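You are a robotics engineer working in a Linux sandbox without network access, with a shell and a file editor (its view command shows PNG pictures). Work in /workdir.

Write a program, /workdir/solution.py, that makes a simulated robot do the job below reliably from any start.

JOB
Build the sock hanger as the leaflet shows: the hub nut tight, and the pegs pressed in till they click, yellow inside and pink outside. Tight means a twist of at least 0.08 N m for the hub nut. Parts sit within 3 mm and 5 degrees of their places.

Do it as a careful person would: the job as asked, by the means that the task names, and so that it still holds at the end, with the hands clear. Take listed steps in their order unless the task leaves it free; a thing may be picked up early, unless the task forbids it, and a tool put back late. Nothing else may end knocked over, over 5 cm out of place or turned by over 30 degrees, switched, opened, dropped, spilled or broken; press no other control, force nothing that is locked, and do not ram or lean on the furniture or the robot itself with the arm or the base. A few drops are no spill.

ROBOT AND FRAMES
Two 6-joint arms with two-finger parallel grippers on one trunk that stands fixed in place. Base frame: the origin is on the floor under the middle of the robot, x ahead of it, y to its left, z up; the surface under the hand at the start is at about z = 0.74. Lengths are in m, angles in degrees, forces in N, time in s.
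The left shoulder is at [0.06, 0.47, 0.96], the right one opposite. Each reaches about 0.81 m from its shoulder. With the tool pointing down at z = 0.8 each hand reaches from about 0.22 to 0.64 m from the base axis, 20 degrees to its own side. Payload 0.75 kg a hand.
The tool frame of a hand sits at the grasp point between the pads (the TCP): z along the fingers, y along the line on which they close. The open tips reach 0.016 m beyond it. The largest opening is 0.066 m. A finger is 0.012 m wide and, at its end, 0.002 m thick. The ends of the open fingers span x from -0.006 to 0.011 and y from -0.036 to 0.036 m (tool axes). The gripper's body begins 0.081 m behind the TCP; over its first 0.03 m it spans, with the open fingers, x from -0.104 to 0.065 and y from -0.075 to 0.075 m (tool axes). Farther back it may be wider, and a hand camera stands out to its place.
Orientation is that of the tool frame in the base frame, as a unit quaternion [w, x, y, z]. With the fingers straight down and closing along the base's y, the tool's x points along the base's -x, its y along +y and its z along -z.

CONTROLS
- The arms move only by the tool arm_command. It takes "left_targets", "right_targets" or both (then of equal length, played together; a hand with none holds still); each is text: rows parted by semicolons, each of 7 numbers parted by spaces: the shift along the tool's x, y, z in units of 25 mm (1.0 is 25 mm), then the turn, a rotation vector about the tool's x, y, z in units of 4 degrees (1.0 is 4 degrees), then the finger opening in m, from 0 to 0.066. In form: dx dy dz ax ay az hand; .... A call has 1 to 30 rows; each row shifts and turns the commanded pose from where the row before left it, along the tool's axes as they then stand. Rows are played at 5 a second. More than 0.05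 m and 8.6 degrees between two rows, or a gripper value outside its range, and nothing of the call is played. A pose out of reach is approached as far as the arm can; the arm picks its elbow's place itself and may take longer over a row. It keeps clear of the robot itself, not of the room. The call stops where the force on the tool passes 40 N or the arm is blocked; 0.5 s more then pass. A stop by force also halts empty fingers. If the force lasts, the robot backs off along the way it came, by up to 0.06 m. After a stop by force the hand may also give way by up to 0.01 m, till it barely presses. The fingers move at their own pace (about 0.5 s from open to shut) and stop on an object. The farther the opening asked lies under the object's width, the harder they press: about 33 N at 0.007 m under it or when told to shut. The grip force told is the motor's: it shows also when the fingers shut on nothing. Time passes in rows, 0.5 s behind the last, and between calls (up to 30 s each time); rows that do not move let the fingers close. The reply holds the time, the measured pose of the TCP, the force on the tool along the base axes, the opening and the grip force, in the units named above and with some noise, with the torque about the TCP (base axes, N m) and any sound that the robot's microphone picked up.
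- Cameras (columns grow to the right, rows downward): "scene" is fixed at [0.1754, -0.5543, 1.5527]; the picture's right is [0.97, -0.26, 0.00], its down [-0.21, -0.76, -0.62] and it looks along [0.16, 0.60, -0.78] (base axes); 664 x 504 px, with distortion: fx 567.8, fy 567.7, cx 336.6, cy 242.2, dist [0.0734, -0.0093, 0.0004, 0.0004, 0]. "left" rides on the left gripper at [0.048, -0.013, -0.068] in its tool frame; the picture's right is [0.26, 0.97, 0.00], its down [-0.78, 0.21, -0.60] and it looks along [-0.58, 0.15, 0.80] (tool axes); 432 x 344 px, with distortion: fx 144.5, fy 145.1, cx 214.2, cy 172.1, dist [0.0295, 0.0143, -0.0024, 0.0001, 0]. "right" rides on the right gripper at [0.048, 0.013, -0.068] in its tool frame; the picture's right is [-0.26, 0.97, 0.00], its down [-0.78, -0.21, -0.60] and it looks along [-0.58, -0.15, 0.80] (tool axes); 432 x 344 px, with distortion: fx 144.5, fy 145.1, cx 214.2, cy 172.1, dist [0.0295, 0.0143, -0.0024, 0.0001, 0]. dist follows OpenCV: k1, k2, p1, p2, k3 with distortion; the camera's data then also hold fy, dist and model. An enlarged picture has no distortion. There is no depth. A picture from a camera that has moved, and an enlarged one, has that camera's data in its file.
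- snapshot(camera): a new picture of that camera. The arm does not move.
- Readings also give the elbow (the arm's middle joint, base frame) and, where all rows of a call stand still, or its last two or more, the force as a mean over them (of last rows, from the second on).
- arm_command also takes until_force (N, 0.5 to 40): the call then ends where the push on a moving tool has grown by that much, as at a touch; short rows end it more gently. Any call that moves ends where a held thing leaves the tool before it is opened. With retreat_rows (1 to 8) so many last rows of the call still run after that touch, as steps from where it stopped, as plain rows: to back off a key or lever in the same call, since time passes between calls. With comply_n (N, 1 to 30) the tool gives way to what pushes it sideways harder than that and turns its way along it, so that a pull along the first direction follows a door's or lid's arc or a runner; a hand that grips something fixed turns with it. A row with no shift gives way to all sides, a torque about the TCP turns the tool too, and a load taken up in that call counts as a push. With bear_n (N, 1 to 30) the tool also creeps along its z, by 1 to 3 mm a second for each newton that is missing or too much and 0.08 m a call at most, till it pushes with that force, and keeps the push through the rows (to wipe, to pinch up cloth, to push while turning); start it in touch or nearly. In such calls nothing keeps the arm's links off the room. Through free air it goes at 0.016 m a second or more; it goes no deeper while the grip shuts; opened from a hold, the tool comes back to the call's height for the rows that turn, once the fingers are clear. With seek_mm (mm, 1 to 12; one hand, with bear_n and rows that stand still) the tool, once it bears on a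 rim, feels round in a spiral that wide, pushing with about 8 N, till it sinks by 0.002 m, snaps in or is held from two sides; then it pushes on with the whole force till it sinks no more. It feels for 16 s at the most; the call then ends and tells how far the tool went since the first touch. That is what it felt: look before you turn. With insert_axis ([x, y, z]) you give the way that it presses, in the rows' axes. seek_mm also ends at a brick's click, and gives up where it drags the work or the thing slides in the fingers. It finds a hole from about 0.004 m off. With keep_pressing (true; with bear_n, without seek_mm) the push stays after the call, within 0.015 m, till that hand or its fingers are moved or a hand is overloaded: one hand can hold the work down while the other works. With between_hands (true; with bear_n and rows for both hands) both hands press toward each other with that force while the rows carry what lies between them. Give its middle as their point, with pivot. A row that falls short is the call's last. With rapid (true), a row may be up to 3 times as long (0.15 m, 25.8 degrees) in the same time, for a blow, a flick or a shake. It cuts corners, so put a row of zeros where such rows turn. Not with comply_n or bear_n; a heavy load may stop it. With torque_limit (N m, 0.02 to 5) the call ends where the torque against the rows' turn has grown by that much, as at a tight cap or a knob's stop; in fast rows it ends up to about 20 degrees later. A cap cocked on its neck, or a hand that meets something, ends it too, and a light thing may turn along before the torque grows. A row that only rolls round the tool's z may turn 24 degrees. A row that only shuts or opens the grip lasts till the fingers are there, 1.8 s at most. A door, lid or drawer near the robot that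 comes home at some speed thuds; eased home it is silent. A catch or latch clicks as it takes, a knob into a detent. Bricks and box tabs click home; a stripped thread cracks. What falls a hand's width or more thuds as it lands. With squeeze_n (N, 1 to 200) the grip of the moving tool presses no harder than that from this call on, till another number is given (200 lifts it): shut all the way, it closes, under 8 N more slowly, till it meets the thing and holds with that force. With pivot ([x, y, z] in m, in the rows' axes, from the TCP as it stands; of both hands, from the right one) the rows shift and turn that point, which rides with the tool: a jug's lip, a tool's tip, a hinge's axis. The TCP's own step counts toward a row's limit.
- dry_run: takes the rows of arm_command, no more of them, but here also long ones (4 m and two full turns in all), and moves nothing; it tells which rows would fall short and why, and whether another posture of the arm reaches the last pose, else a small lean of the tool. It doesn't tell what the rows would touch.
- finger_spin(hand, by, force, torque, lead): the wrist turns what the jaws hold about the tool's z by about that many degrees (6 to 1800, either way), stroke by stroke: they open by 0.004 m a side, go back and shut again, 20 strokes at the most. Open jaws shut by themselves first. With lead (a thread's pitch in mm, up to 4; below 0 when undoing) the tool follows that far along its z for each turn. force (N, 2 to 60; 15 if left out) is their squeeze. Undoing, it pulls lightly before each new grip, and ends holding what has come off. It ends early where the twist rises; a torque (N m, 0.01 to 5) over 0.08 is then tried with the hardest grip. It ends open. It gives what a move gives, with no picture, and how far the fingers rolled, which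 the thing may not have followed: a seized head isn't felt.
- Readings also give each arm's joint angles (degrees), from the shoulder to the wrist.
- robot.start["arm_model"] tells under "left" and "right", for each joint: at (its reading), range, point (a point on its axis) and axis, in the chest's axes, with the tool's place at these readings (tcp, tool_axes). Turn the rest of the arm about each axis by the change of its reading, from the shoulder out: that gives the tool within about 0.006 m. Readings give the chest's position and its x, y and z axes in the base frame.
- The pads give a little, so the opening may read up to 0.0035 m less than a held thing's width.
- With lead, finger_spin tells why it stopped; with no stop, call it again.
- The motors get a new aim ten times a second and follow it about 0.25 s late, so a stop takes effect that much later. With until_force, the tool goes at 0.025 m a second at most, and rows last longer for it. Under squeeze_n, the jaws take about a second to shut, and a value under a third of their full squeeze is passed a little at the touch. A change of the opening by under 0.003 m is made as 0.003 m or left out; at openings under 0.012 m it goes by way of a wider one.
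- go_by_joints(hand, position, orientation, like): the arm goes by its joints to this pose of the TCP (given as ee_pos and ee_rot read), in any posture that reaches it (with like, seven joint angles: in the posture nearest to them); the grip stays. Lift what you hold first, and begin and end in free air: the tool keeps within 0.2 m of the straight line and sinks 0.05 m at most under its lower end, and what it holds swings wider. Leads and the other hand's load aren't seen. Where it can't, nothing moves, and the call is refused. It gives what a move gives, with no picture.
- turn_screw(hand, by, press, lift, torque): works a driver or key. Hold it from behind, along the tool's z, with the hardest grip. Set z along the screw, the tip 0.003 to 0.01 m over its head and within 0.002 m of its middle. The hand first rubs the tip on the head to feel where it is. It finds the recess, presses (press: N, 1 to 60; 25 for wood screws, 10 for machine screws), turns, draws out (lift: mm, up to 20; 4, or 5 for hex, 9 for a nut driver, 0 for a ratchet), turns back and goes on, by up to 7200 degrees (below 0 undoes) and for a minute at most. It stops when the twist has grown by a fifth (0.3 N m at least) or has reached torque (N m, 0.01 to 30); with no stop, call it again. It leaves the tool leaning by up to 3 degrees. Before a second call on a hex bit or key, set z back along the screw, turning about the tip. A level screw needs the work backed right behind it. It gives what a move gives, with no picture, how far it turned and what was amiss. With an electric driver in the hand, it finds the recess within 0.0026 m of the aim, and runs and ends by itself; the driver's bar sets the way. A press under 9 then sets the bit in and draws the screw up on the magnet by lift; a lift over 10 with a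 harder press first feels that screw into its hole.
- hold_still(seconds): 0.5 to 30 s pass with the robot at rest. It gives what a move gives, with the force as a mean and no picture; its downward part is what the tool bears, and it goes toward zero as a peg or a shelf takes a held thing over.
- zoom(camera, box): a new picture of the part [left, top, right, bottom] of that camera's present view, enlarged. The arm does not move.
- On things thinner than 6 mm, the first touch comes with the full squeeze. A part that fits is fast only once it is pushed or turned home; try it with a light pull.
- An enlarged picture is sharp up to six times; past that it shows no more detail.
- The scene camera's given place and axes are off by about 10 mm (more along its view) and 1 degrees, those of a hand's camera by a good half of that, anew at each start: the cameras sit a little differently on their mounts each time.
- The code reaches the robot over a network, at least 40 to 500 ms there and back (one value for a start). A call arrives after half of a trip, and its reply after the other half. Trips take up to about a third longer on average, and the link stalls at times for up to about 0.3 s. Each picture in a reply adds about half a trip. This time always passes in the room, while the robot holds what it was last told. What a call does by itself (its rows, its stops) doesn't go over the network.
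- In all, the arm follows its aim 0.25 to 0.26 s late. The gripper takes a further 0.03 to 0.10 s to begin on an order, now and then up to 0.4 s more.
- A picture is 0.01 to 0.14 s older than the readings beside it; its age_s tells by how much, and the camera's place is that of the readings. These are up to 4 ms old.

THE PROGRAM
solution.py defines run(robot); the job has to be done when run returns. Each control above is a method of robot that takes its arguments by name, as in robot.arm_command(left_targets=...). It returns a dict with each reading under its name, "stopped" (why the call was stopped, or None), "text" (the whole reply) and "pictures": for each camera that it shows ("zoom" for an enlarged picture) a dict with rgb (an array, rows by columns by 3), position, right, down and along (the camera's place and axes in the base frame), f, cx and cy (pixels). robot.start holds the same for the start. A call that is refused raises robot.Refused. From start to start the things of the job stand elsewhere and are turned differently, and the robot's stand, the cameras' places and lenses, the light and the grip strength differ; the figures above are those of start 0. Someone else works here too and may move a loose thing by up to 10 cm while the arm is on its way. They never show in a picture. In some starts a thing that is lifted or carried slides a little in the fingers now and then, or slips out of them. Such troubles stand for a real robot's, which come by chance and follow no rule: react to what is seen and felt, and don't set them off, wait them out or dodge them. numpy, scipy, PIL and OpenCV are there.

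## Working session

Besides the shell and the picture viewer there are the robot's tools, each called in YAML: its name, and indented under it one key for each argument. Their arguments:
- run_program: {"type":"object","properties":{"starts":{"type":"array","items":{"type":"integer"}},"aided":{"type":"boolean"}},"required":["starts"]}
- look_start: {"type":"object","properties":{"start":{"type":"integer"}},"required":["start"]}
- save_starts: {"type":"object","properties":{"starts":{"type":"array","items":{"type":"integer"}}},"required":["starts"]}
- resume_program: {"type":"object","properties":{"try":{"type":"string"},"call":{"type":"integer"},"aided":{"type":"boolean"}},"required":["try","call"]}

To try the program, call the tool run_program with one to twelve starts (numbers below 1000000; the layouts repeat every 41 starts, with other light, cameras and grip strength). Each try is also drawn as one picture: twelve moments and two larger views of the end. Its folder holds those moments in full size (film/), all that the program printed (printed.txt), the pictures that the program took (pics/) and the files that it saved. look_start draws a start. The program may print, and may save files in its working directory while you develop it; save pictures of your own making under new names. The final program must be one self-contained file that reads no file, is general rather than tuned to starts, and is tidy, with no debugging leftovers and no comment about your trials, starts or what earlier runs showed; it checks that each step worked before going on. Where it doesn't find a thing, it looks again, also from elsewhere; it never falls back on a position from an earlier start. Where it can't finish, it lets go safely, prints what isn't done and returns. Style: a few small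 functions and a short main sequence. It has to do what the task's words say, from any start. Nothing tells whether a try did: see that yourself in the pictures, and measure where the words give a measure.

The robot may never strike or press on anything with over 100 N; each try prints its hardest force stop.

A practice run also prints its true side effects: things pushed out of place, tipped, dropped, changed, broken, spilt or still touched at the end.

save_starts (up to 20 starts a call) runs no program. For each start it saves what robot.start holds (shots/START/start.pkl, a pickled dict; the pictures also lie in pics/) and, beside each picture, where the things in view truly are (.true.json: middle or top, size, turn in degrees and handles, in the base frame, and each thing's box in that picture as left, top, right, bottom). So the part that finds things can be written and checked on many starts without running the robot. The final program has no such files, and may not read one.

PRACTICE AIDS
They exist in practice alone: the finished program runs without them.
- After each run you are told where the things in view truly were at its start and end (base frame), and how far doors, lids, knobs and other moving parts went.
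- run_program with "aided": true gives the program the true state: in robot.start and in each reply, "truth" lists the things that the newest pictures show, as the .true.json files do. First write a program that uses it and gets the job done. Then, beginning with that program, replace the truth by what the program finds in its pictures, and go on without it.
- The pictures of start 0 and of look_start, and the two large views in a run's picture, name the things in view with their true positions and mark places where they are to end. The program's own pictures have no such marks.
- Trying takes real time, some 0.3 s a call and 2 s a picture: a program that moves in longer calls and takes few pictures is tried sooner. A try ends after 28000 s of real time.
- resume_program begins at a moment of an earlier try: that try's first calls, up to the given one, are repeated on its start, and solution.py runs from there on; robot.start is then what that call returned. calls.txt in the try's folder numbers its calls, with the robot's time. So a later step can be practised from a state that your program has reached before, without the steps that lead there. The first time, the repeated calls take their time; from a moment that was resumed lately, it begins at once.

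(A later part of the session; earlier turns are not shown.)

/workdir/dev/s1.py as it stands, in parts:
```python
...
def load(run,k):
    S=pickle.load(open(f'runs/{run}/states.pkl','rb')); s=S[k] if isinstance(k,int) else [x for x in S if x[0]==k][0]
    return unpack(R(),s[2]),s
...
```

View /workdir/dev/a.png

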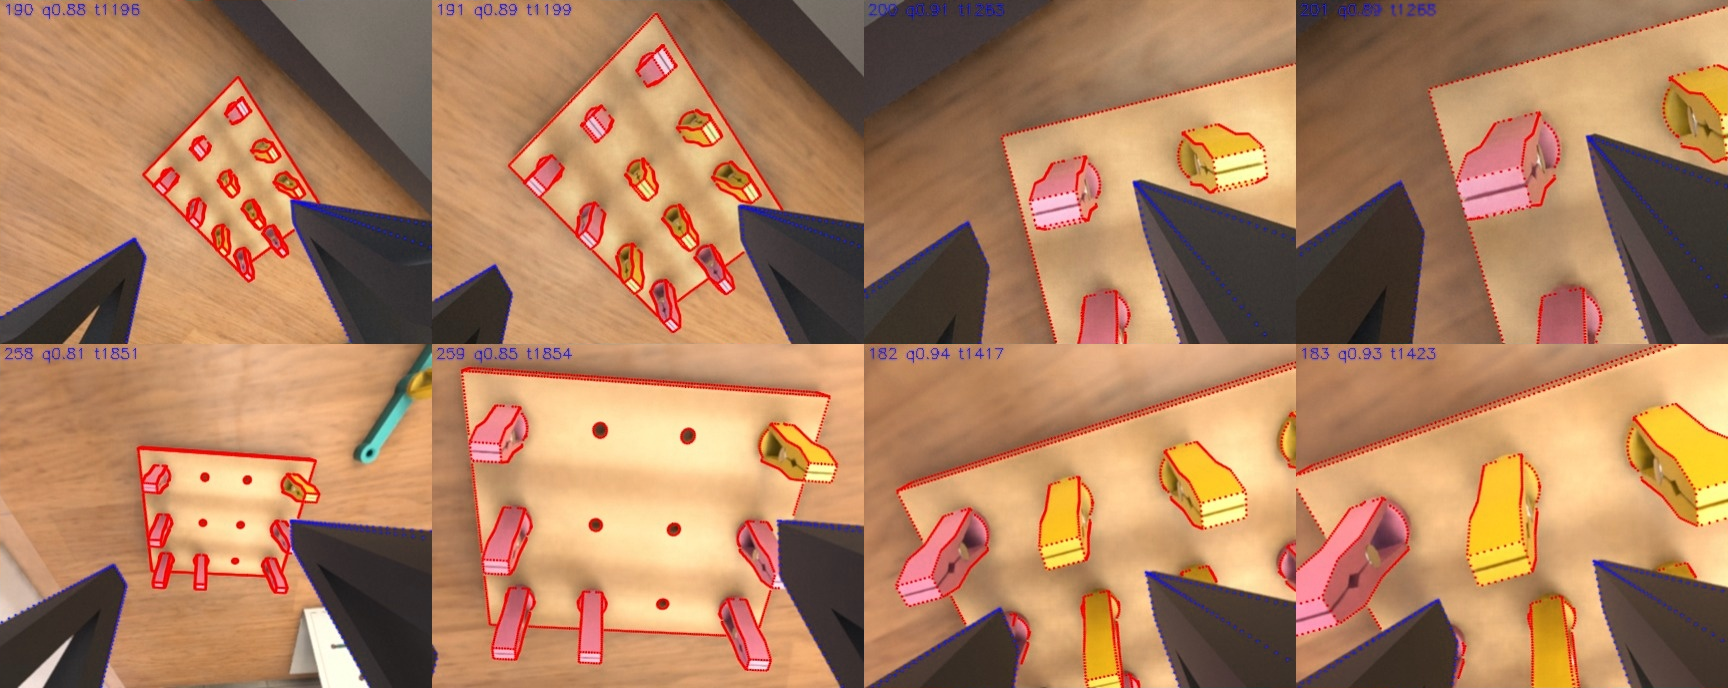

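```bash
cd /workdir; python - <<'EOF'
import pickle,glob,numpy as np
for r in sorted(glob.glob('runs/035_*')):
    S=pickle.load(open(r+'/states.pkl','rb'))
    out=[]
    for s in S:
        c=''.join(p[0][0] for p in s[2]['things'][1][1][1:])
        if not out or len(out[-1])==len(c) and out[-1]!=c or len(out)==1 and len(c)<7: out.append(c)
    print(r,out[:6], ''.join(p[0][0] for p in S[-1][2]['things'][1][1][1:]))
EOF
echo; awk '/== start_nut/{f=1} f' runs/035_start10/log.txt | cut -c1-170 | head -30; echo; awk '/choose_site/{f=1} f' runs/035_start24/log.txt | cut -c1-170 | grep -v compare | head -50
```

```text
runs/035_start0 ['pyyypyypppyp'] pyyypyypppyp
runs/035_start10 ['pyppyyypyyyy'] pyppyyypyyyy
runs/035_start13 ['pyyypyypppyp', 'pppppp'] 
runs/035_start19 ['pyyypyyyppyp', 'ppyppp'] 
runs/035_start24 ['pypppyypyyyp'] pypppypyp
runs/035_start26 ['pyyypyypppyp', 'pppppp'] pp
runs/035_start27 ['pypppyypyyyp', 'pppppp'] p
runs/035_start30 ['pyyypyypppyp'] pyyypyypppyp
runs/035_start33 ['pypppyypyyyp'] pypppyypyyp
runs/035_start34 ['pypypyypyyyy'] pypppyypyyy
runs/035_start38 ['pyyypyypppyp', 'pppppp'] 
runs/035_start6 ['pypppyyppyyp'] ppppppp

== start_nut call 524 t674
 inspect nut f151 t684 [610.9 -25.1] True q0.55 right [610.6 -24.3 738.6] -1 
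the nut is out of reach; trying again
== start_nut call 530 t684
 inspect hub f154 t696 [438.1 164.8] True q0.77 left [438.2 164.8 738.5] 142 [-0.5 -1.4 -2.  -0.4  0.3  0.5]
 inspect nut f156 t706 [610.6 -24.3] True q0.59 right [610.5 -24.4 738.6] 1 
the nut is out of reach; trying again
== start_nut call 542 t706
 inspect hub f159 t718 [438.2 164.8] True q0.76 left [437.6 164.8 738.3] 142 [-0.5 -1.5 -2.  -0.4  0.2  0.5]
 inspect nut f161 t728 [610.5 -24.4] True q0.55 right [610.7 -24.5 738.3] 2 
the nut is out of reach; trying again
== start_nut call 554 t728
 inspect hub f164 t740 [437.6 164.8] True q0.77 left [438.1 164.8 738.7] 142 [-0.6 -1.5 -2.  -0.5  0.1  0.4]
 inspect nut f166 t749 [610.7 -24.5] False q0.60 
 inspect nut f168 t780 [625. -40.] True q0.57 right [610.2 -24.5 738.2] -3 
  hover f170 t792 right nut q0.55 lean 40 stretch 591 off [-0.3  0.4  1.3]
the fingers missed the nut; trying again
== start_nut call 605 t800
 inspect hub f173 t813 [438.1 164.8] True q0.77 left [437.8 164.8 738.3] 142 [-0.5 -1.5 -2.  -0.4  0.2  0.5]
 inspect nut f175 t822 [616.7 -28.4] False q0.58 
 inspect nut f177 t852 [655. -50.] False q0.58 
 inspect nut f179 t861 [775.  75.] False q0.24 
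 inspect nut f181 t867 [255. 585.] False q0.13 
 inspect nut f183 t875 [760. -95.] False q0.23 
 inspect nut f185 t908 [655. -45.] False q0.53 
 inspect nut f187 t917 [755.  85.] False q0.25 
 inspect nut f189 t923 [250. 560.] False q0.15 
 inspect nut f191 t929 [735. 150.] False q0.35 
 inspect nut f193 t956 [655. -45.] False q0.56 
 inspect nut f195 t965 [725. 135.] False q0.36 

  choose_site f191 t1055 right [335. -85. 748.]
== set_peg call 758 t1055
 inspect peg board f193 t1062 [ 333.9 -364.6] True q0.90 right [ 333.6 -364.5  741.5] 150 
  hover f195 t1079 left hub q0.81 lean 20 stretch 427 off [ 0.7 -1.8  0.2]
  take f195 t1086 left hub [331.2 240.6 759.7] q0.81 gap 30.0 lean 20 [ 0.1 -2.1 -0.1]
  put f195 t1101 [335.  -85.  756.9] 110
 inspect hub f198 t1114 [335. -85.] True q0.85 right [332.9 -95.6 743.1] 155 [ -5.1 -11.2 -12.6   5.1   5.9   5.1]
  hover f200 t1129 right peg board q0.83 lean 0 stretch 364 off [1.6 1.  0.3]
  take f200 t1137 right peg board [ 279.4 -364.3  758.4] q0.83 gap 10.8 lean 0 [1.5 0.7 0. ]
   >> 1160.9 ['heard: snap']
  peg yellow True 16.3
 inspect hub f214 t1176 [329.6 -91.8] True q0.87 right [329.9 -98.9 742.7] 155 [ -4.6  -8.8 -10.3   3.6   6.3   2.9]
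  leave f214 t1176 q0.87 part 0.90 [ 0.   0.   0.  -0.   0.   0.1]
== set_peg call 846 t1176
  hover f216 t1191 right peg board q0.90 lean 0 stretch 332 off [ 0.3 -0.   2.8]
  take f216 t1200 right peg board [ 325.6 -386.3  757.7] q0.90 gap 11.1 lean 0 [ 0.6  0.7 -1.7]
   >> 1222.9 ['heard: snap']
  peg yellow True 17.9
 inspect hub f230 t1238 [333.5 -90.6] True q0.84 right [330.  -98.1 742.5] 154 [-2.8 -7.3 -8.3  4.8  7.5  3.7]
  leave f230 t1238 q0.84 part 0.60 [-0.   0.  -0.  -0.1 -0.   0.1]
== set_peg call 897 t1238
  hover f232 t1253 right peg board q0.82 lean 0 stretch 331 off [-0.4 -1.6 -0.2]
  take f232 t1262 right peg board [ 301.2 -323.4  758.1] q0.82 gap 11.1 lean 0 [-0.2 -0.6  0.7]
  peg yellow False 37.2
a peg did not click; trying again
== set_peg call 951 t1303
 inspect hub f246 t1308 [ 325.4 -101.6] False q0.25 [-2.8 -7.3 -8.3  5.4  7.   4.5]
 inspect hub f250 t1341 [ 465. -130.] False q0.24 [-2.8 -7.3 -8.3  5.4  7.   4.5]
 inspect hub f254 t1351 [ 730. -395.] False q0.22 [-2.8 -7.3 -8.3  5.4  7.   4.5]
 inspect hub f258 t1362 [610.   5.] False q0.23 [-2.8 -7.3 -8.3  5.4  7.   4.5]
 inspect hub f262 t1374 [ 615. -570.] False q0.28 [-2.8 -7.3 -8.3  5.4  7.   4.5]
 inspect hub f266 t1410 [265.   0.] False q0.24 [-2.8 -7.3 -8.3  5.4  7.   4.5]
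 inspect hub f270 t1420 [435.  60.] False q0.28 [-2.8 -7.3 -8.3  5.4  7.   4.5]
 inspect hub f274 t1432 [ 475. -310.] False q0.25 [-2.8 -7.3 -8.3  5.4  7.   4.5]
 inspect hub f278 t1442 [ 470. -535.] False q0.32 [-2.8 -7.3 -8.3  5.4  7.   4.5]
   >> 1450.2 ['heard: pop']
   >> 1452.2 ['heard: thud, thud']
 inspect hub f282 t1474 [ 335. -540.] False q0.45 [-2.8 -7.3 -8.3  5.4  7.   4.5]
 inspect hub f286 t1484 [ 615. -575.] False q0.25 [-2.8 -7.3 -8.3  5.4  7.   4.5]
 inspect hub f290 t1494 [ 365. -475.] False q0.41 [-2.8 -7.3 -8.3  5.4  7.   4.5]
 inspect hub f294 t1503 [ 410.  -542.5] False q0.48 [-2.8 -7.3 -8.3  5.4  7.   4.5]
the hub is not to be seen; trying again
== set_peg call 1053 t1513
 inspect hub f298 t1518 [ 325.4 -101.6] False q0.37 [-2.8 -7.3 -8.3  5.4  7.   4.5]
 inspect hub f302 t1553 [ 612.5 -570. ] False q0.23 [-2.8 -7.3 -8.3  5.4  7.   4.5]
 inspect hub f306 t1563 [ 695. -365.] False q0.22 [-2.8 -7.3 -8.3  5.4  7.   4.5]
 inspect hub f310 t1573 [ 495. -240.] False q0.50 [-2.8 -7.3 -8.3  5.4  7.   4.5]
 inspect hub f314 t1583 [ 370. -470.] False q0.43 [-2.8 -7.3 -8.3  5.4  7.   4.5]
 inspect hub f318 t1619 [ 600. -550.] False q0.26 [-2.8 -7.3 -8.3  5.4  7.   4.5]
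 inspect hub f322 t1628 [ 475. -305.] False q0.34 [-2.8 -7.3 -8.3  5.4  7.   4.5]
```

```bash
cd /workdir; awk '/choose_site/{f=1} f' runs/035_start26/log.txt | cut -c1-150 | grep -v "compare\|hover\|inspect hub.*True\|snap\|leave" | head -60; for s in 13 19 38; do echo == $s; awk '/choose_site/{f=1} /== align/{f=0} f' runs/035_start$s/log.txt | cut -c1-150 | grep "choose\|put\|peg [yp]\|again\|False" | awk '{printf "%s %s %s %s %s %s| ", $1,$2,$3,$4,$5,$6}'; echo; done
```

```text
  choose_site f168 t996 left [430. 285. 748.]
== set_peg call 669 t996
 inspect peg board f170 t1004 [384.9  -1.5] True q0.85 left [390.1   8.5 739.2] -3 
  take f172 t1028 left peg board [342.7  80.2 757.6] q0.86 gap 10.8 lean 0 [ 0.4  0.2 -0.1]
  peg yellow True 16.0
== set_peg call 723 t1067
  take f185 t1092 left peg board [340.7  33.6 756.9] q0.91 gap 10.8 lean 0 [1.5 0.1 0.2]
  peg yellow True 17.9
== set_peg call 775 t1136
  take f201 t1159 left peg board [389.   28.1 755.6] q0.84 gap 10.8 lean 0 [-0.8  0.3  0.4]
  peg yellow True 18.9
== set_peg call 825 t1204
  take f216 t1229 left peg board [337.1 -12.5 756.2] q0.93 gap 10.8 lean 7 [-0.8  0.7  1.2]
  peg yellow True 17.4
== set_peg call 878 t1277
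  take f230 t1303 left peg board [438.8  27.  756.6] q0.91 gap 10.8 lean 14 [ 0.1 -0.3 -0. ]
  peg yellow True 25.1
== set_peg call 933 t1352
  take f246 t1378 left peg board [387.6 -17.  756.8] q0.93 gap 10.8 lean 20 [-0.7 -0.1  1.3]
   tilt left f247 [-3.1  0.4] [-2.5 -1.4]
  peg yellow True 13.0
== set_peg call 986 t1432
  take f258 t1457 left peg board [392.3  72.9 757.9] q0.84 gap 10.8 lean 0 [-0.2  0.7 -0.7]
  peg pink True 12.3
== set_peg call 1036 t1500
  take f272 t1526 left peg board [440.7  68.7 757.5] q0.71 gap 10.8 lean 0 [-0.5  1.   0.8]
  peg pink True 18.5
== set_peg call 1085 t1573
  take f285 t1600 left hub [436.9 464.6 756.7] q0.73 gap 29.3 lean 0 [-0.7 -0.1  0.7]
  put f285 t1616 [430.  285.  756.3] 180
  take f290 t1652 left peg board [337.9 -62.3 759.3] q0.57 gap 10.8 lean 20 [-0.1  0.4  0.2]
  peg pink True 17.5
== set_peg call 1167 t1698
  take f305 t1723 left hub [430.4 285.6 755.7] q0.78 gap 30.0 lean 0 [ 0.3  0.3 -0.5]
  put f305 t1734 [430.  285.  754.7] 180
  take f310 t1769 left peg board [439.1 -22.9 756.8] q0.90 gap 10.8 lean 20 [ 0.2 -2.2 -2. ]
  peg pink True 12.8
== set_peg call 1248 t1821
  take f327 t1845 left hub [435.3 283.4 756.1] q0.75 gap 30.0 lean 0 [ 0.3 -0.4  1.1]
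  put f327 t1857 [430. 285. 755.] 180
  take f332 t1892 left hub [431.2 285.5 756.3] q0.77 gap 30.0 lean 0 [-0.3 -0.9  0.2]
  put f332 t1904 [430.  285.  755.7] 180
  take f337 t1940 left hub [434.1 284.2 755.7] q0.78 gap 30.0 lean 0 [1.2 0.1 0.6]
  put f337 t1952 [430.  285.  755.8] 180
  take f342 t1987 left hub [429.  283.2 755.8] q0.78 gap 30.0 lean 0 [ 1.2 -0.1  1.5]
  put f342 t1997 [430.  285.  755.4] 180
no pink peg and hole are within reach; trying again
== set_peg call 1366 t1997
 inspect peg board f347 t2014 [389.9   1.5] True q0.83 left [392.2   3.8 737.7] -3 
  take f349 t2039 left hub [435.  280.9 755.8] q0.82 gap 30.0 lean 0 [1.2 0.5 0.5]
  put f349 t2052 [430.  285.  755.9] 180
  take f354 t2088 left hub [430.1 286.7 756.1] q0.78 gap 30.0 lean 0 [-0.1 -0.7  0.5]
  put f354 t2098 [430.  285.  755.5] 180
  take f359 t2134 left hub [436.2 282.2 756.2] q0.81 gap 30.0 lean 0 [1.6 1.4 0.4]
  put f359 t2146 [430.  285.  756.1] 180
  take f364 t2182 left hub [430.2 283.4 756.1] q0.79 gap 30.0 lean 0 [-0.3  0.9  1.3]
  put f364 t2192 [430.  285.  755.4] 180
no pink peg and hole are within reach; trying again
== set_peg call 1496 t2192
 inspect peg board f369 t2210 [392.2   3.8] True q0.80 left [391.6   3.9 737. ] -3 
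== 13
choose_site f199 t1290 right [415. 55.| put f201 t1331 [415. 55. 757.]| peg yellow True 14.6  | peg yellow True 13.3  | put f241 t1570 [415. 55. 764.1]| peg yellow True 15.7  | peg yellow True 13.5  | put f281 t1816 [415. 55. 764.7]| peg yellow True 18.0  | peg yellow True 16.6  | peg pink True 24.1  | peg pink True 14.2  | put f354 t2245 [415. 55. 763.2]| peg pink True 21.9  | peg pink True 15.7  | put f393 t2503 [415. 55. 763.1]| peg pink True 20.7  | peg pink True 23.3  | 
== 19
choose_site f179 t1140 right [360. -25.| put f181 t1179 [360. -15. 756.1]| peg yellow True 17.9  | peg yellow True 16.1  | peg yellow True 22.3  | peg yellow True 16.3  | peg yellow True 17.3  | peg yellow True 19.7  | peg pink True 11.6  | peg pink True 14.5  | peg pink True 19.1  | peg pink True 12.7  | put f337 t2008 [360. 15. 755.2]| peg pink True 15.4  | no pink peg is left in| peg pink True 12.8  | 
== 38
choose_site f280 t1614 right [365. -45.| put f284 t1672 [355. -25. 756.4]| peg yellow True 17.3  | peg yellow True 20.2  | peg yellow True 14.3  | peg yellow True 15.8  | peg yellow True 18.8  | peg yellow True 21.5  | peg pink True 19.8  | peg pink True 17.1  | peg pink True 14.4  | peg pink True 15.2  | put f443 t2566 [355. -15. 756.3]| peg pink True 15.4  | peg pink True 16.1  | 
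```

```bash
cd /workdir; ls; wc -l src/*; cat build.sh; cat src/a_geometry.py src/b_vision.py
```

```text
build.sh
dev
pics
runs
shots
solution.py
src
start0
  188 src/a_geometry.py
  165 src/b_vision.py
  220 src/c_hand.py
  169 src/d_things.py
  146 src/e_table.py
  161 src/f_handling.py
  278 src/g_job.py
   65 src/z_debug.py
 1392 total
#!/bin/sh
# usage: build.sh [experiment]   (no argument: the final program)
if [ -z "$1" ]; then cat src/[a-y]_*.py > solution.py; else cat src/[a-y]_*.py $1 src/z_debug.py > solution.py; fi
"""Builds the sock hanger: arms on the hub's pins, the nut on top, then the yellow and the pink pegs.

Lengths are in mm and angles in degrees; a pose is a 4x4 matrix. Parts are found by fitting their
edges in the hand cameras' pictures, and a held part is steered by what one picture shows of it
and of its seat.
"""
import itertools

import cv2
import numpy as np
from numpy.linalg import inv, norm
from scipy.ndimage import gaussian_filter1d
from scipy.spatial import ConvexHull, cKDTree
from scipy.spatial.transform import Rotation


class Trouble(Exception):
    """A step did not work out."""


# ---------------------------------------------------------------- poses

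def rot(vector):
    return cv2.Rodrigues(np.radians(np.array(vector, float)))[0]


def pose(x=0., y=0., z=0., yaw=0., lean=(0, 0, 0)):
    T = np.eye(4)
    T[:3, :3] = rot(lean) @ rot([0, 0, yaw])
    T[:3, 3] = x, y, z
    return T


def frame(R, position):
    T = pose(*position)
    T[:3, :3] = Rotation.from_matrix(R).as_matrix()
    return T


def carried(T, points):
    return np.asarray(points) @ T[:3, :3].T + T[:3, 3]


def six(T):
    """Shift and rotation vector of a pose."""
    return np.r_[T[:3, 3], np.degrees(Rotation.from_matrix(T[:3, :3]).as_rotvec())]


def wrap(angle, span=360):
    return (angle + span / 2) % span - span / 2


def heading(v):
    return np.degrees(np.arctan2(v[1], v[0]))


def lean_of(T):
    axis = np.cross([0, 0, 1], T[:3, 2])
    return axis / max(norm(axis), 1e-9) * np.degrees(np.arctan2(norm(axis), T[2, 2]))


def yaw_of(T):
    return heading(rot(-lean_of(T)) @ T[:3, 0])


def level(T):
    return pose(*T[:3, 3], yaw_of(T))


def raised(T, height):
    return pose(z=height) @ T


def gap_to(points, others):
    """The distance on the table from each point to the nearest of the others."""
    return cKDTree(np.vstack([others, [9e3] * 3])[:, :2]).query(points[..., :2])[0]


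# ---------------------------------------------------------------- shapes

def ring(radius, z, x=0., y=0., n=24):
    a = np.arange(n) * 2 * np.pi / n
    return np.c_[x + radius * np.cos(a), y + radius * np.sin(a), np.full(n, z)]


def cylinder(radius, z0, z1, x=0., n=24):
    return np.vstack([ring(radius, z0, x, n=n), ring(radius, z1, x, n=n)])


def prism(corners, z0, z1):
    return np.array([(x, y, z) for x, y in corners for z in (z0, z1)], float)


def box(x0, x1, half, z0, z1):
    return prism([(x0, half), (x0, -half), (x1, half), (x1, -half)], z0, z1)


def rod(a, b, radius, z):
    section = ring(radius, 0, n=12)[:, [2, 0, 1]] @ rot([0, 0, heading(np.subtract(b, a))]).T
    return np.vstack([section + (*a, z), section + (*b, z)])


class Shape:
    """Convex solids and flat loops of one colour, with points spaced along their edges."""

    def __init__(self, colour, solids, loops=()):
        self.colour, self.solids = colour, [np.array(s, float) for s in solids]
        self.corners = np.vstack(self.solids)
        self.middle = (self.corners.min(0) + self.corners.max(0)) / 2
        self.radius = norm(self.corners - self.middle, axis=1).max()
        self.planes, lines, up = [], [], np.array([0, 0, 1.])
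        for k, solid in enumerate(self.solids):
            hull = ConvexHull(solid)
            self.planes.append(np.unique(hull.equations.round(5), axis=0))
            for i, (corners, neighbours) in enumerate(zip(hull.simplices, hull.neighbors)):
                for j, other in enumerate(neighbours):
                    n1, n2 = hull.equations[i, :3], hull.equations[other, :3]
                    if other > i and n1 @ n2 < .9999:
                        lines.append((*solid[np.delete(corners, j)], n1, n2, k))
        lines += [(a, b, up, up, -1) for loop in loops for a, b in zip(loop, np.roll(loop, 1, 0))]
        rows = []
        for a, b, n1, n2, k in lines:
            n = max(1, round(norm(b - a) / 1.5))
            rows += [[*(a + t * (b - a)), *(b - a) / norm(b - a), *n1, *n2, k] for t in (np.arange(n) + .5) / n]
        rows = np.array(rows)
        for k, planes in enumerate(self.planes):
            inside = (rows[:, :3] @ planes[:, :3].T + planes[:, 3]).max(1) < .05
            rows = rows[~inside | (rows[:, 12] == k) | (rows[:, 12] < 0)]
        self.points, self.tangents, self.n1, self.n2 = np.split(rows[:, :12], 4, 1)
        self.crease = ((self.n1 * self.n2).sum(1) < .8) | (rows[:, 12] < 0)

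    def hides(self, points, eye, margin):
        rays, hidden = eye - points, np.zeros(len(points), bool)
        near = norm(np.cross(rays, self.middle - points), axis=1) < (self.radius + 1) * norm(rays, axis=1)
        for planes in self.planes if near.any() else ():
            rate = rays[near] @ planes[:, :3].T
            t = (margin - points[near] @ planes[:, :3].T - planes[:, 3]) / np.where(abs(rate) < 1e-9, 1e-9, rate)
            hidden[near] |= np.where(rate < 0, t, 0).max(1).clip(0) < np.where(rate >= 0, t, 1).min(1).clip(None, 1)
        return hidden

    def visible(self, T, others):
        """The edge points that a camera sees; all poses are in the camera's frame."""
        eye = inv(T)[:3, 3]
        front1, front2 = (((eye - self.points) * n).sum(1) > 0 for n in (self.n1, self.n2))
        seen = np.flatnonzero((self.crease & (front1 | front2)) | (front1 != front2))
        seen = seen[~self.hides(self.points[seen], eye, -.15)]
        for shape, place in others:
            seen = seen[~shape.hides(carried(inv(place) @ T, self.points[seen]), inv(place)[:3, 3], .7)]
        return seen


def fingers(gap, length):
    """Both fingers in the hand frame: origin between the tips, z toward the wrist, x toward the camera."""
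    return Shape('dark', [[(x, side * (gap / 2 + y), z) for z in (.01, length) for x, y in (
        (5.1 + .275 * z, .128 * z), (5.1 + .192 * z, .433 * z), (-5.1 - .345 * z, .09 * z), (-5.1 - .345 * z, .433 * z))]
        for side in (1, -1)])


WEDGE = prism([(42.85, 0), (40.35, 12.65), (31.2, 3.25), (31.2, -3.25), (40.35, -12.65)], 3, 15.6)
HOOK = [(43, 0), (87, 0)] + [carried(pose(112, 0, 0, a), [22, 0, 0])[:2] for a in range(-150, 130, 38)]
SEATS = [pose(yaw=30 + 60 * k) @ pose(28) for k in range(6)]
HUB = Shape('white', [cylinder(43, 0, 3, n=48), cylinder(7.9, 3, 15.8), cylinder(5.9, 15.8, 29.3)]
            + [rod(a, b, 3.3, 3) for a, b in zip(HOOK, HOOK[1:])]
            + [carried(pose(yaw=60 * k), WEDGE) for k in range(6)]
            + [carried(seat, cylinder(3.5, 3, 13.9)) for seat in SEATS])
HOLES = {'yellow': pose(55, 0, 17.3), 'pink': pose(110, 0, 17.3)}
ARM = Shape('teal', [cylinder(8.4, 3.7, 15.5), cylinder(8.7, 0, 15.5, 55), cylinder(8.7, 0, 15.5, 110),
                     box(0, 19.5, 5.85, 3.7, 15.5), box(18.5, 110, 5.85, 0, 15.5)],
            [ring(3.8, 15.5), ring(4.7, 15.5, 55), ring(4.7, 15.5, 110), prism([(19, -5), (19, 5)], 15.5, 15.5)[::2]])
NUT = Shape('white', [cylinder(37.6, 1.4, 4, n=48)], [ring(6.15, 19), ring(14.4, 19)])
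PEG_LEVELS = [box(-x, x, 6, z, z) for x, z in ((8.9, 4.8), (6.1, 32.5), (6.5, 48.5), (3.5, 62.4))]
PEGS = {colour: Shape(colour, [cylinder(9, 0, 4.8), np.vstack(PEG_LEVELS[:2]), np.vstack(PEG_LEVELS[1:])]) for colour in HOLES}
SLOTS = [pose(x, y) for x in (-50, 0, 50) for y in (-69, -23, 23, 69)]
BOARD_TOP, NUT_HOME = 17.6, 15.6
PLATE = Shape('wood', [box(-72, 72, 91, 0, BOARD_TOP)], [ring(3.5, BOARD_TOP, *slot[:2, 3]) for slot in SLOTS])


class Part:
    """A shape placed in a model or on a parent part. give weighs how firmly its six freedoms are tied to its home."""

    def __init__(self, shape, home=np.eye(4), give=None, parent=None):
        self.shape, self.home, self.give, self.parent = shape, home, give, parent
        self.place, self.match = home, 0.

    def in_model(self):
        return self.parent.place @ self.place if self.parent else self.place


# ---------------------------------------------------------------- pictures

TINTS = 'teal', 'yellow', 'pink'


def read(image, at):
    at = at.clip(-9, 9999).astype(np.float32)
    return cv2.remap(image.astype(np.float32, copy=False), at[..., 0], at[..., 1], cv2.INTER_LINEAR, borderMode=cv2.BORDER_REPLICATE)


class Picture:
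    """A picture without distortion, with its colours sorted against that of the wooden table."""

    def __init__(self, data, eye, wood):
        self.eye, self.f, self.centre = eye, data['f'], np.array([data['cx'], data['cy']])
        self.image = cv2.GaussianBlur(data['rgb'].astype(np.float32), (0, 0), .7)
        self.size = np.array(self.image.shape[1::-1])
        log = np.log(cv2.GaussianBlur(self.image, (0, 0), .8) + 8)
        a, b, bright = log[..., 1] - log[..., 0], log[..., 2] - log[..., 1], self.image.max(2)
        if wood is None:
            brown = (a > -.55) & (a < -.17) & (b > -.55) & (b < -.17) & (bright > 70)
            wood = (np.median(a[brown]), np.median(b[brown])) if brown.mean() > .02 else (-.3, -.36)
        self.wood, a, b = wood, a - wood[0], b - wood[1]
        teal = a > .47
        dark = (bright < 100) & ~teal & (a + b > .2) & (a > .05)
        pink, yellow = (b - a > .3) & (a < .08), (b < -.25) & ~teal
        self.masks = dict(teal=teal, dark=dark, white=(a + b > .3) & (a > .12) & ~teal & ~dark,
                          pink=pink, yellow=yellow, peg=pink | yellow)
        self.tints = cv2.GaussianBlur(np.dstack([self.masks[colour] for colour in TINTS]).astype(np.float32), (0, 0), .8)

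    def pixels(self, points):
        return self.centre + self.f * points[..., :2] / np.maximum(points[..., 2:], 1)

    def sample(self, image, points, outside=0.):
        """The image's values where these points of the base frame appear."""
        at = self.pixels(carried(inv(self.eye), points)).clip(-9, 9999).astype(np.float32)
        return cv2.remap(image.astype(np.float32), at[..., 0], at[..., 1], cv2.INTER_LINEAR, borderValue=outside)

    def outline(self, placed, shrink=1):
        out = np.zeros(self.size[::-1] // shrink, np.uint8)
        for shape, T in placed:
            for solid in shape.solids:
                corners = ((self.pixels(carried(T, solid)) + .5) / shrink - .5).clip(-2000, 2000)
                cv2.fillConvexPoly(out, cv2.convexHull((corners * 8).astype(np.int32)), 1, shift=3)
        return out

    def normals(self, points, tangents):
        at = self.pixels(points)
        along = self.pixels(points + .1 * tangents) - at
        return at, along[:, ::-1] * (-1, 1) / (norm(along, axis=1)[:, None] + 1e-12)

    def rims(self, placed, seen):
        """For each model point on the rim of a coloured patch: its colour's number, signed by the side it lies on."""
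        out = []
        bodies = [self.outline([(shape, T) for shape, T in placed if shape.colour == colour]) for colour in TINTS]
        for (shape, T), i in zip(placed, seen):
            out.append(np.zeros(len(i), int))
            if shape.colour in TINTS and len(i):
                k = TINTS.index(shape.colour)
                at, normal = self.normals(carried(T, shape.points[i]), shape.tangents[i] @ T[:3, :3].T)
                sides = read(bodies[k], at[:, None] + normal[:, None] * [[-2], [2]])
                out[-1] = (k + 1) * (sides[:, 0] - sides[:, 1]).round().astype(int)
        return out

    def edges(self, points, tangents, rims, reach):
        """For each model point: its normal in the picture, the nearest edge along that, and the edge's weight."""
        at, normal = self.normals(points, tangents)
        steps = np.arange(-reach - 2, reach + 2.1, .5)
        grid = at[:, None] + steps[:, None] * normal[:, None]
        profile = sum(read(self.image, grid + side * normal[:, None, ::-1] * (1, -1)) for side in (-1, 0, 1)) / 3
        slope, steps = norm(profile[:, 2:] - profile[:, :-2], axis=2), steps[2:-2]
        before, peak, after = slope[:, :-2], slope[:, 1:-1], slope[:, 2:]
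        score = ((peak > before) & (peak >= after) & (peak > 4)) * np.sqrt(peak.clip(0, 60)) * np.exp(-.75 * (steps / reach) ** 2)
        tint = read(self.tints, grid)[np.arange(len(at)), :, abs(rims) - 1] * np.sign(rims)[:, None]
        score *= 1 + 4 * (tint[:, :-4] - tint[:, 4:]).clip(0)
        best = np.arange(len(at)), score.argmax(1)
        before, peak, after, found = before[best], peak[best], after[best], score[best] > 0
        offset = steps[best[1]] + .25 * (before - after) / np.minimum(before - 2 * peak + after, -1e-6)
        return normal, (at * normal).sum(1) + np.where(found, offset, 0), found * peak.clip(0, 30) / 30 * np.where(rims, 2, 1)

    def shows(self, points):
        at = self.pixels(points)
        return (at > 2).all(1) & (at < self.size - 3).all(1) & (points[:, 2] > 10)


def search(picture, parts, guesses, reach, blockers, shrink=3):
    """Slides the model's outline over the patches of its colours. Returns the poses, the best first."""
    parts = [part for part in parts if part.shape is not PLATE]
    colours = {'peg' if part.shape.colour in PEGS else part.shape.colour for part in parts}
    field = np.any([picture.masks[colour] for colour in colours], 0) * 2. - 1
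    if 'dark' not in colours:
        field[picture.masks['dark'] | (picture.outline(blockers) > 0)] = 0
    w, h = picture.size // shrink
    field = cv2.resize(field[:h * shrink, :w * shrink].astype(np.float32), (int(w), int(h)), interpolation=cv2.INTER_AREA)
    centre, found = np.mean([carried(part.in_model(), part.shape.middle) for part in parts], 0), []
    for T in guesses:
        T, scale = T.copy(), picture.f / max(carried(T, centre)[2], 20) / shrink
        for span in (int(reach * scale) + 1, max(2, int(reach * scale / 3))):
            body = picture.outline([(part.shape, T @ part.in_model()) for part in parts], shrink).astype(np.float32)
            template = body - 2 * cv2.GaussianBlur(body, (0, 0), 3 * scale) * (1 - body)
            _, score, _, (u, v) = cv2.minMaxLoc(cv2.matchTemplate(np.pad(field, span), template, cv2.TM_CCORR))
            middle = carried(T, centre)
            ray = middle / middle[2] + np.array([u - span, v - span, 0]) * shrink / picture.f
            T[:3, 3] += ray * (middle @ T[:3, 2]) / (ray @ T[:3, 2]) - middle
        found.append((score / (norm(template) + 1), T))
    return [T for _, T in sorted(found, key=lambda entry: -entry[0])]


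def track(picture, parts, T, blockers, give, rest, enough):
    """Fits the model's edges to the picture's. Returns its pose, the share of edges that match, and the parts' places."""
    def in_model():
        return [place if k < 0 else places[k] @ place for k, place in zip(parents, places)]

    places, parents = [part.place for part in parts], np.array([parts.index(part.parent) if part.parent else -1 for part in parts])
    ties = np.concatenate([np.zeros(6) + give] + [part.give or [1e6] * 6 for part in parts])
    for turn, reach in enumerate((14, 10, 8, 6, 5, 3, 2, 2)):
        placed = [(part.shape, T @ P) for part, P in zip(parts, in_model())]
        if turn % 2 == 0:
            seen = [shape.visible(P, placed[:k] + placed[k + 1:] + blockers) for k, (shape, P) in enumerate(placed)]
            seen = [i[picture.shows(carried(P, shape.points[i]))] for i, (shape, P) in zip(seen, placed)]
            rims = np.concatenate(picture.rims(placed, seen))
        owner = np.repeat(np.arange(len(parts)), [len(i) for i in seen])
        if len(owner) < 20:
            return T, 0., places, [0.] * len(parts)
        own = [part.shape.points[i] for part, i in zip(parts, seen)]
        normal, target, strength = picture.edges(
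            np.vstack([carried(P, points) for (_, P), points in zip(placed, own)]),
            np.vstack([shape.tangents[i] @ P[:3, :3].T for (shape, P), i in zip(placed, seen)]), rims, reach)
        for step in range(4):
            model = np.vstack([carried(P, points) for P, points in zip(in_model(), own)])
            X = carried(T, model)
            error = target - (picture.pixels(X) * normal).sum(1)
            weight = strength / (1 + (4 * error / reach) ** 2) ** (2 if step else 1)
            pull = picture.f / X[:, 2:] * np.c_[normal, -(normal * X[:, :2]).sum(1) / X[:, 2]] @ T[:3, :3]
            J = np.zeros((len(X), len(ties)))
            J[:, :6] = np.c_[pull, np.radians(np.cross(model, pull))]
            strain = [six(inv(T) @ rest)] + [np.zeros(6)] * len(parts)
            for k, (part, P) in enumerate(zip(parts, in_model())):
                if part.give:
                    rides = (owner == k) | (parents[owner] == k)
                    local = pull[rides] @ P[:3, :3]
                    J[rides, 6 * k + 6:6 * k + 12] = np.c_[local, np.radians(np.cross(carried(inv(P), model[rides]), local))]
                    strain[k + 1] = six(inv(places[k]) @ part.home)
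            damping = np.tile([1, 1, 1, .3, .3, .3], len(parts) + 1) * reach / 2
            change = np.linalg.solve(J.T @ (J * weight[:, None]) + np.diag(ties + damping),
                                     J.T @ (weight * error) + ties * np.concatenate(strain))
            T, *places = [P @ pose(*d[:3], lean=d[3:]) for P, d in zip([T] + places, change.reshape(-1, 6))]
    good = (abs(error) < 1) & (strength > 0)
    return T, good.sum() / max(enough, len(good)), places, [good[owner == k].mean() if len(i) > 30 else np.nan for k, i in enumerate(seen)]


def fit(picture, parts, guesses, blockers=(), reach=0, give=0, rest=None, enough=0):
    """The model's pose in the base frame and how well it matches; loose parts get their new places."""
    view = inv(picture.eye)
    blockers, starts = [(shape, view @ T) for shape, T in blockers], [view @ T for T in guesses]
    if reach:
        scaled = [frame(T[:3, :3], T[:3, 3] * scale) for T in starts for scale in (.92, 1, 1.08)]
        starts = starts[:1] + search(picture, parts, scaled, reach, blockers)[:3 if len(guesses) == 1 else 5]
    fits = [track(picture, parts, T, blockers, give, T if rest is None else view @ rest, enough) for T in starts]
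    T, match, places, matches = max(fits, key=lambda result: result[1])
    for part, place, part.match in zip(parts, places, matches):
        part.place = place
    return picture.eye @ T, match
```

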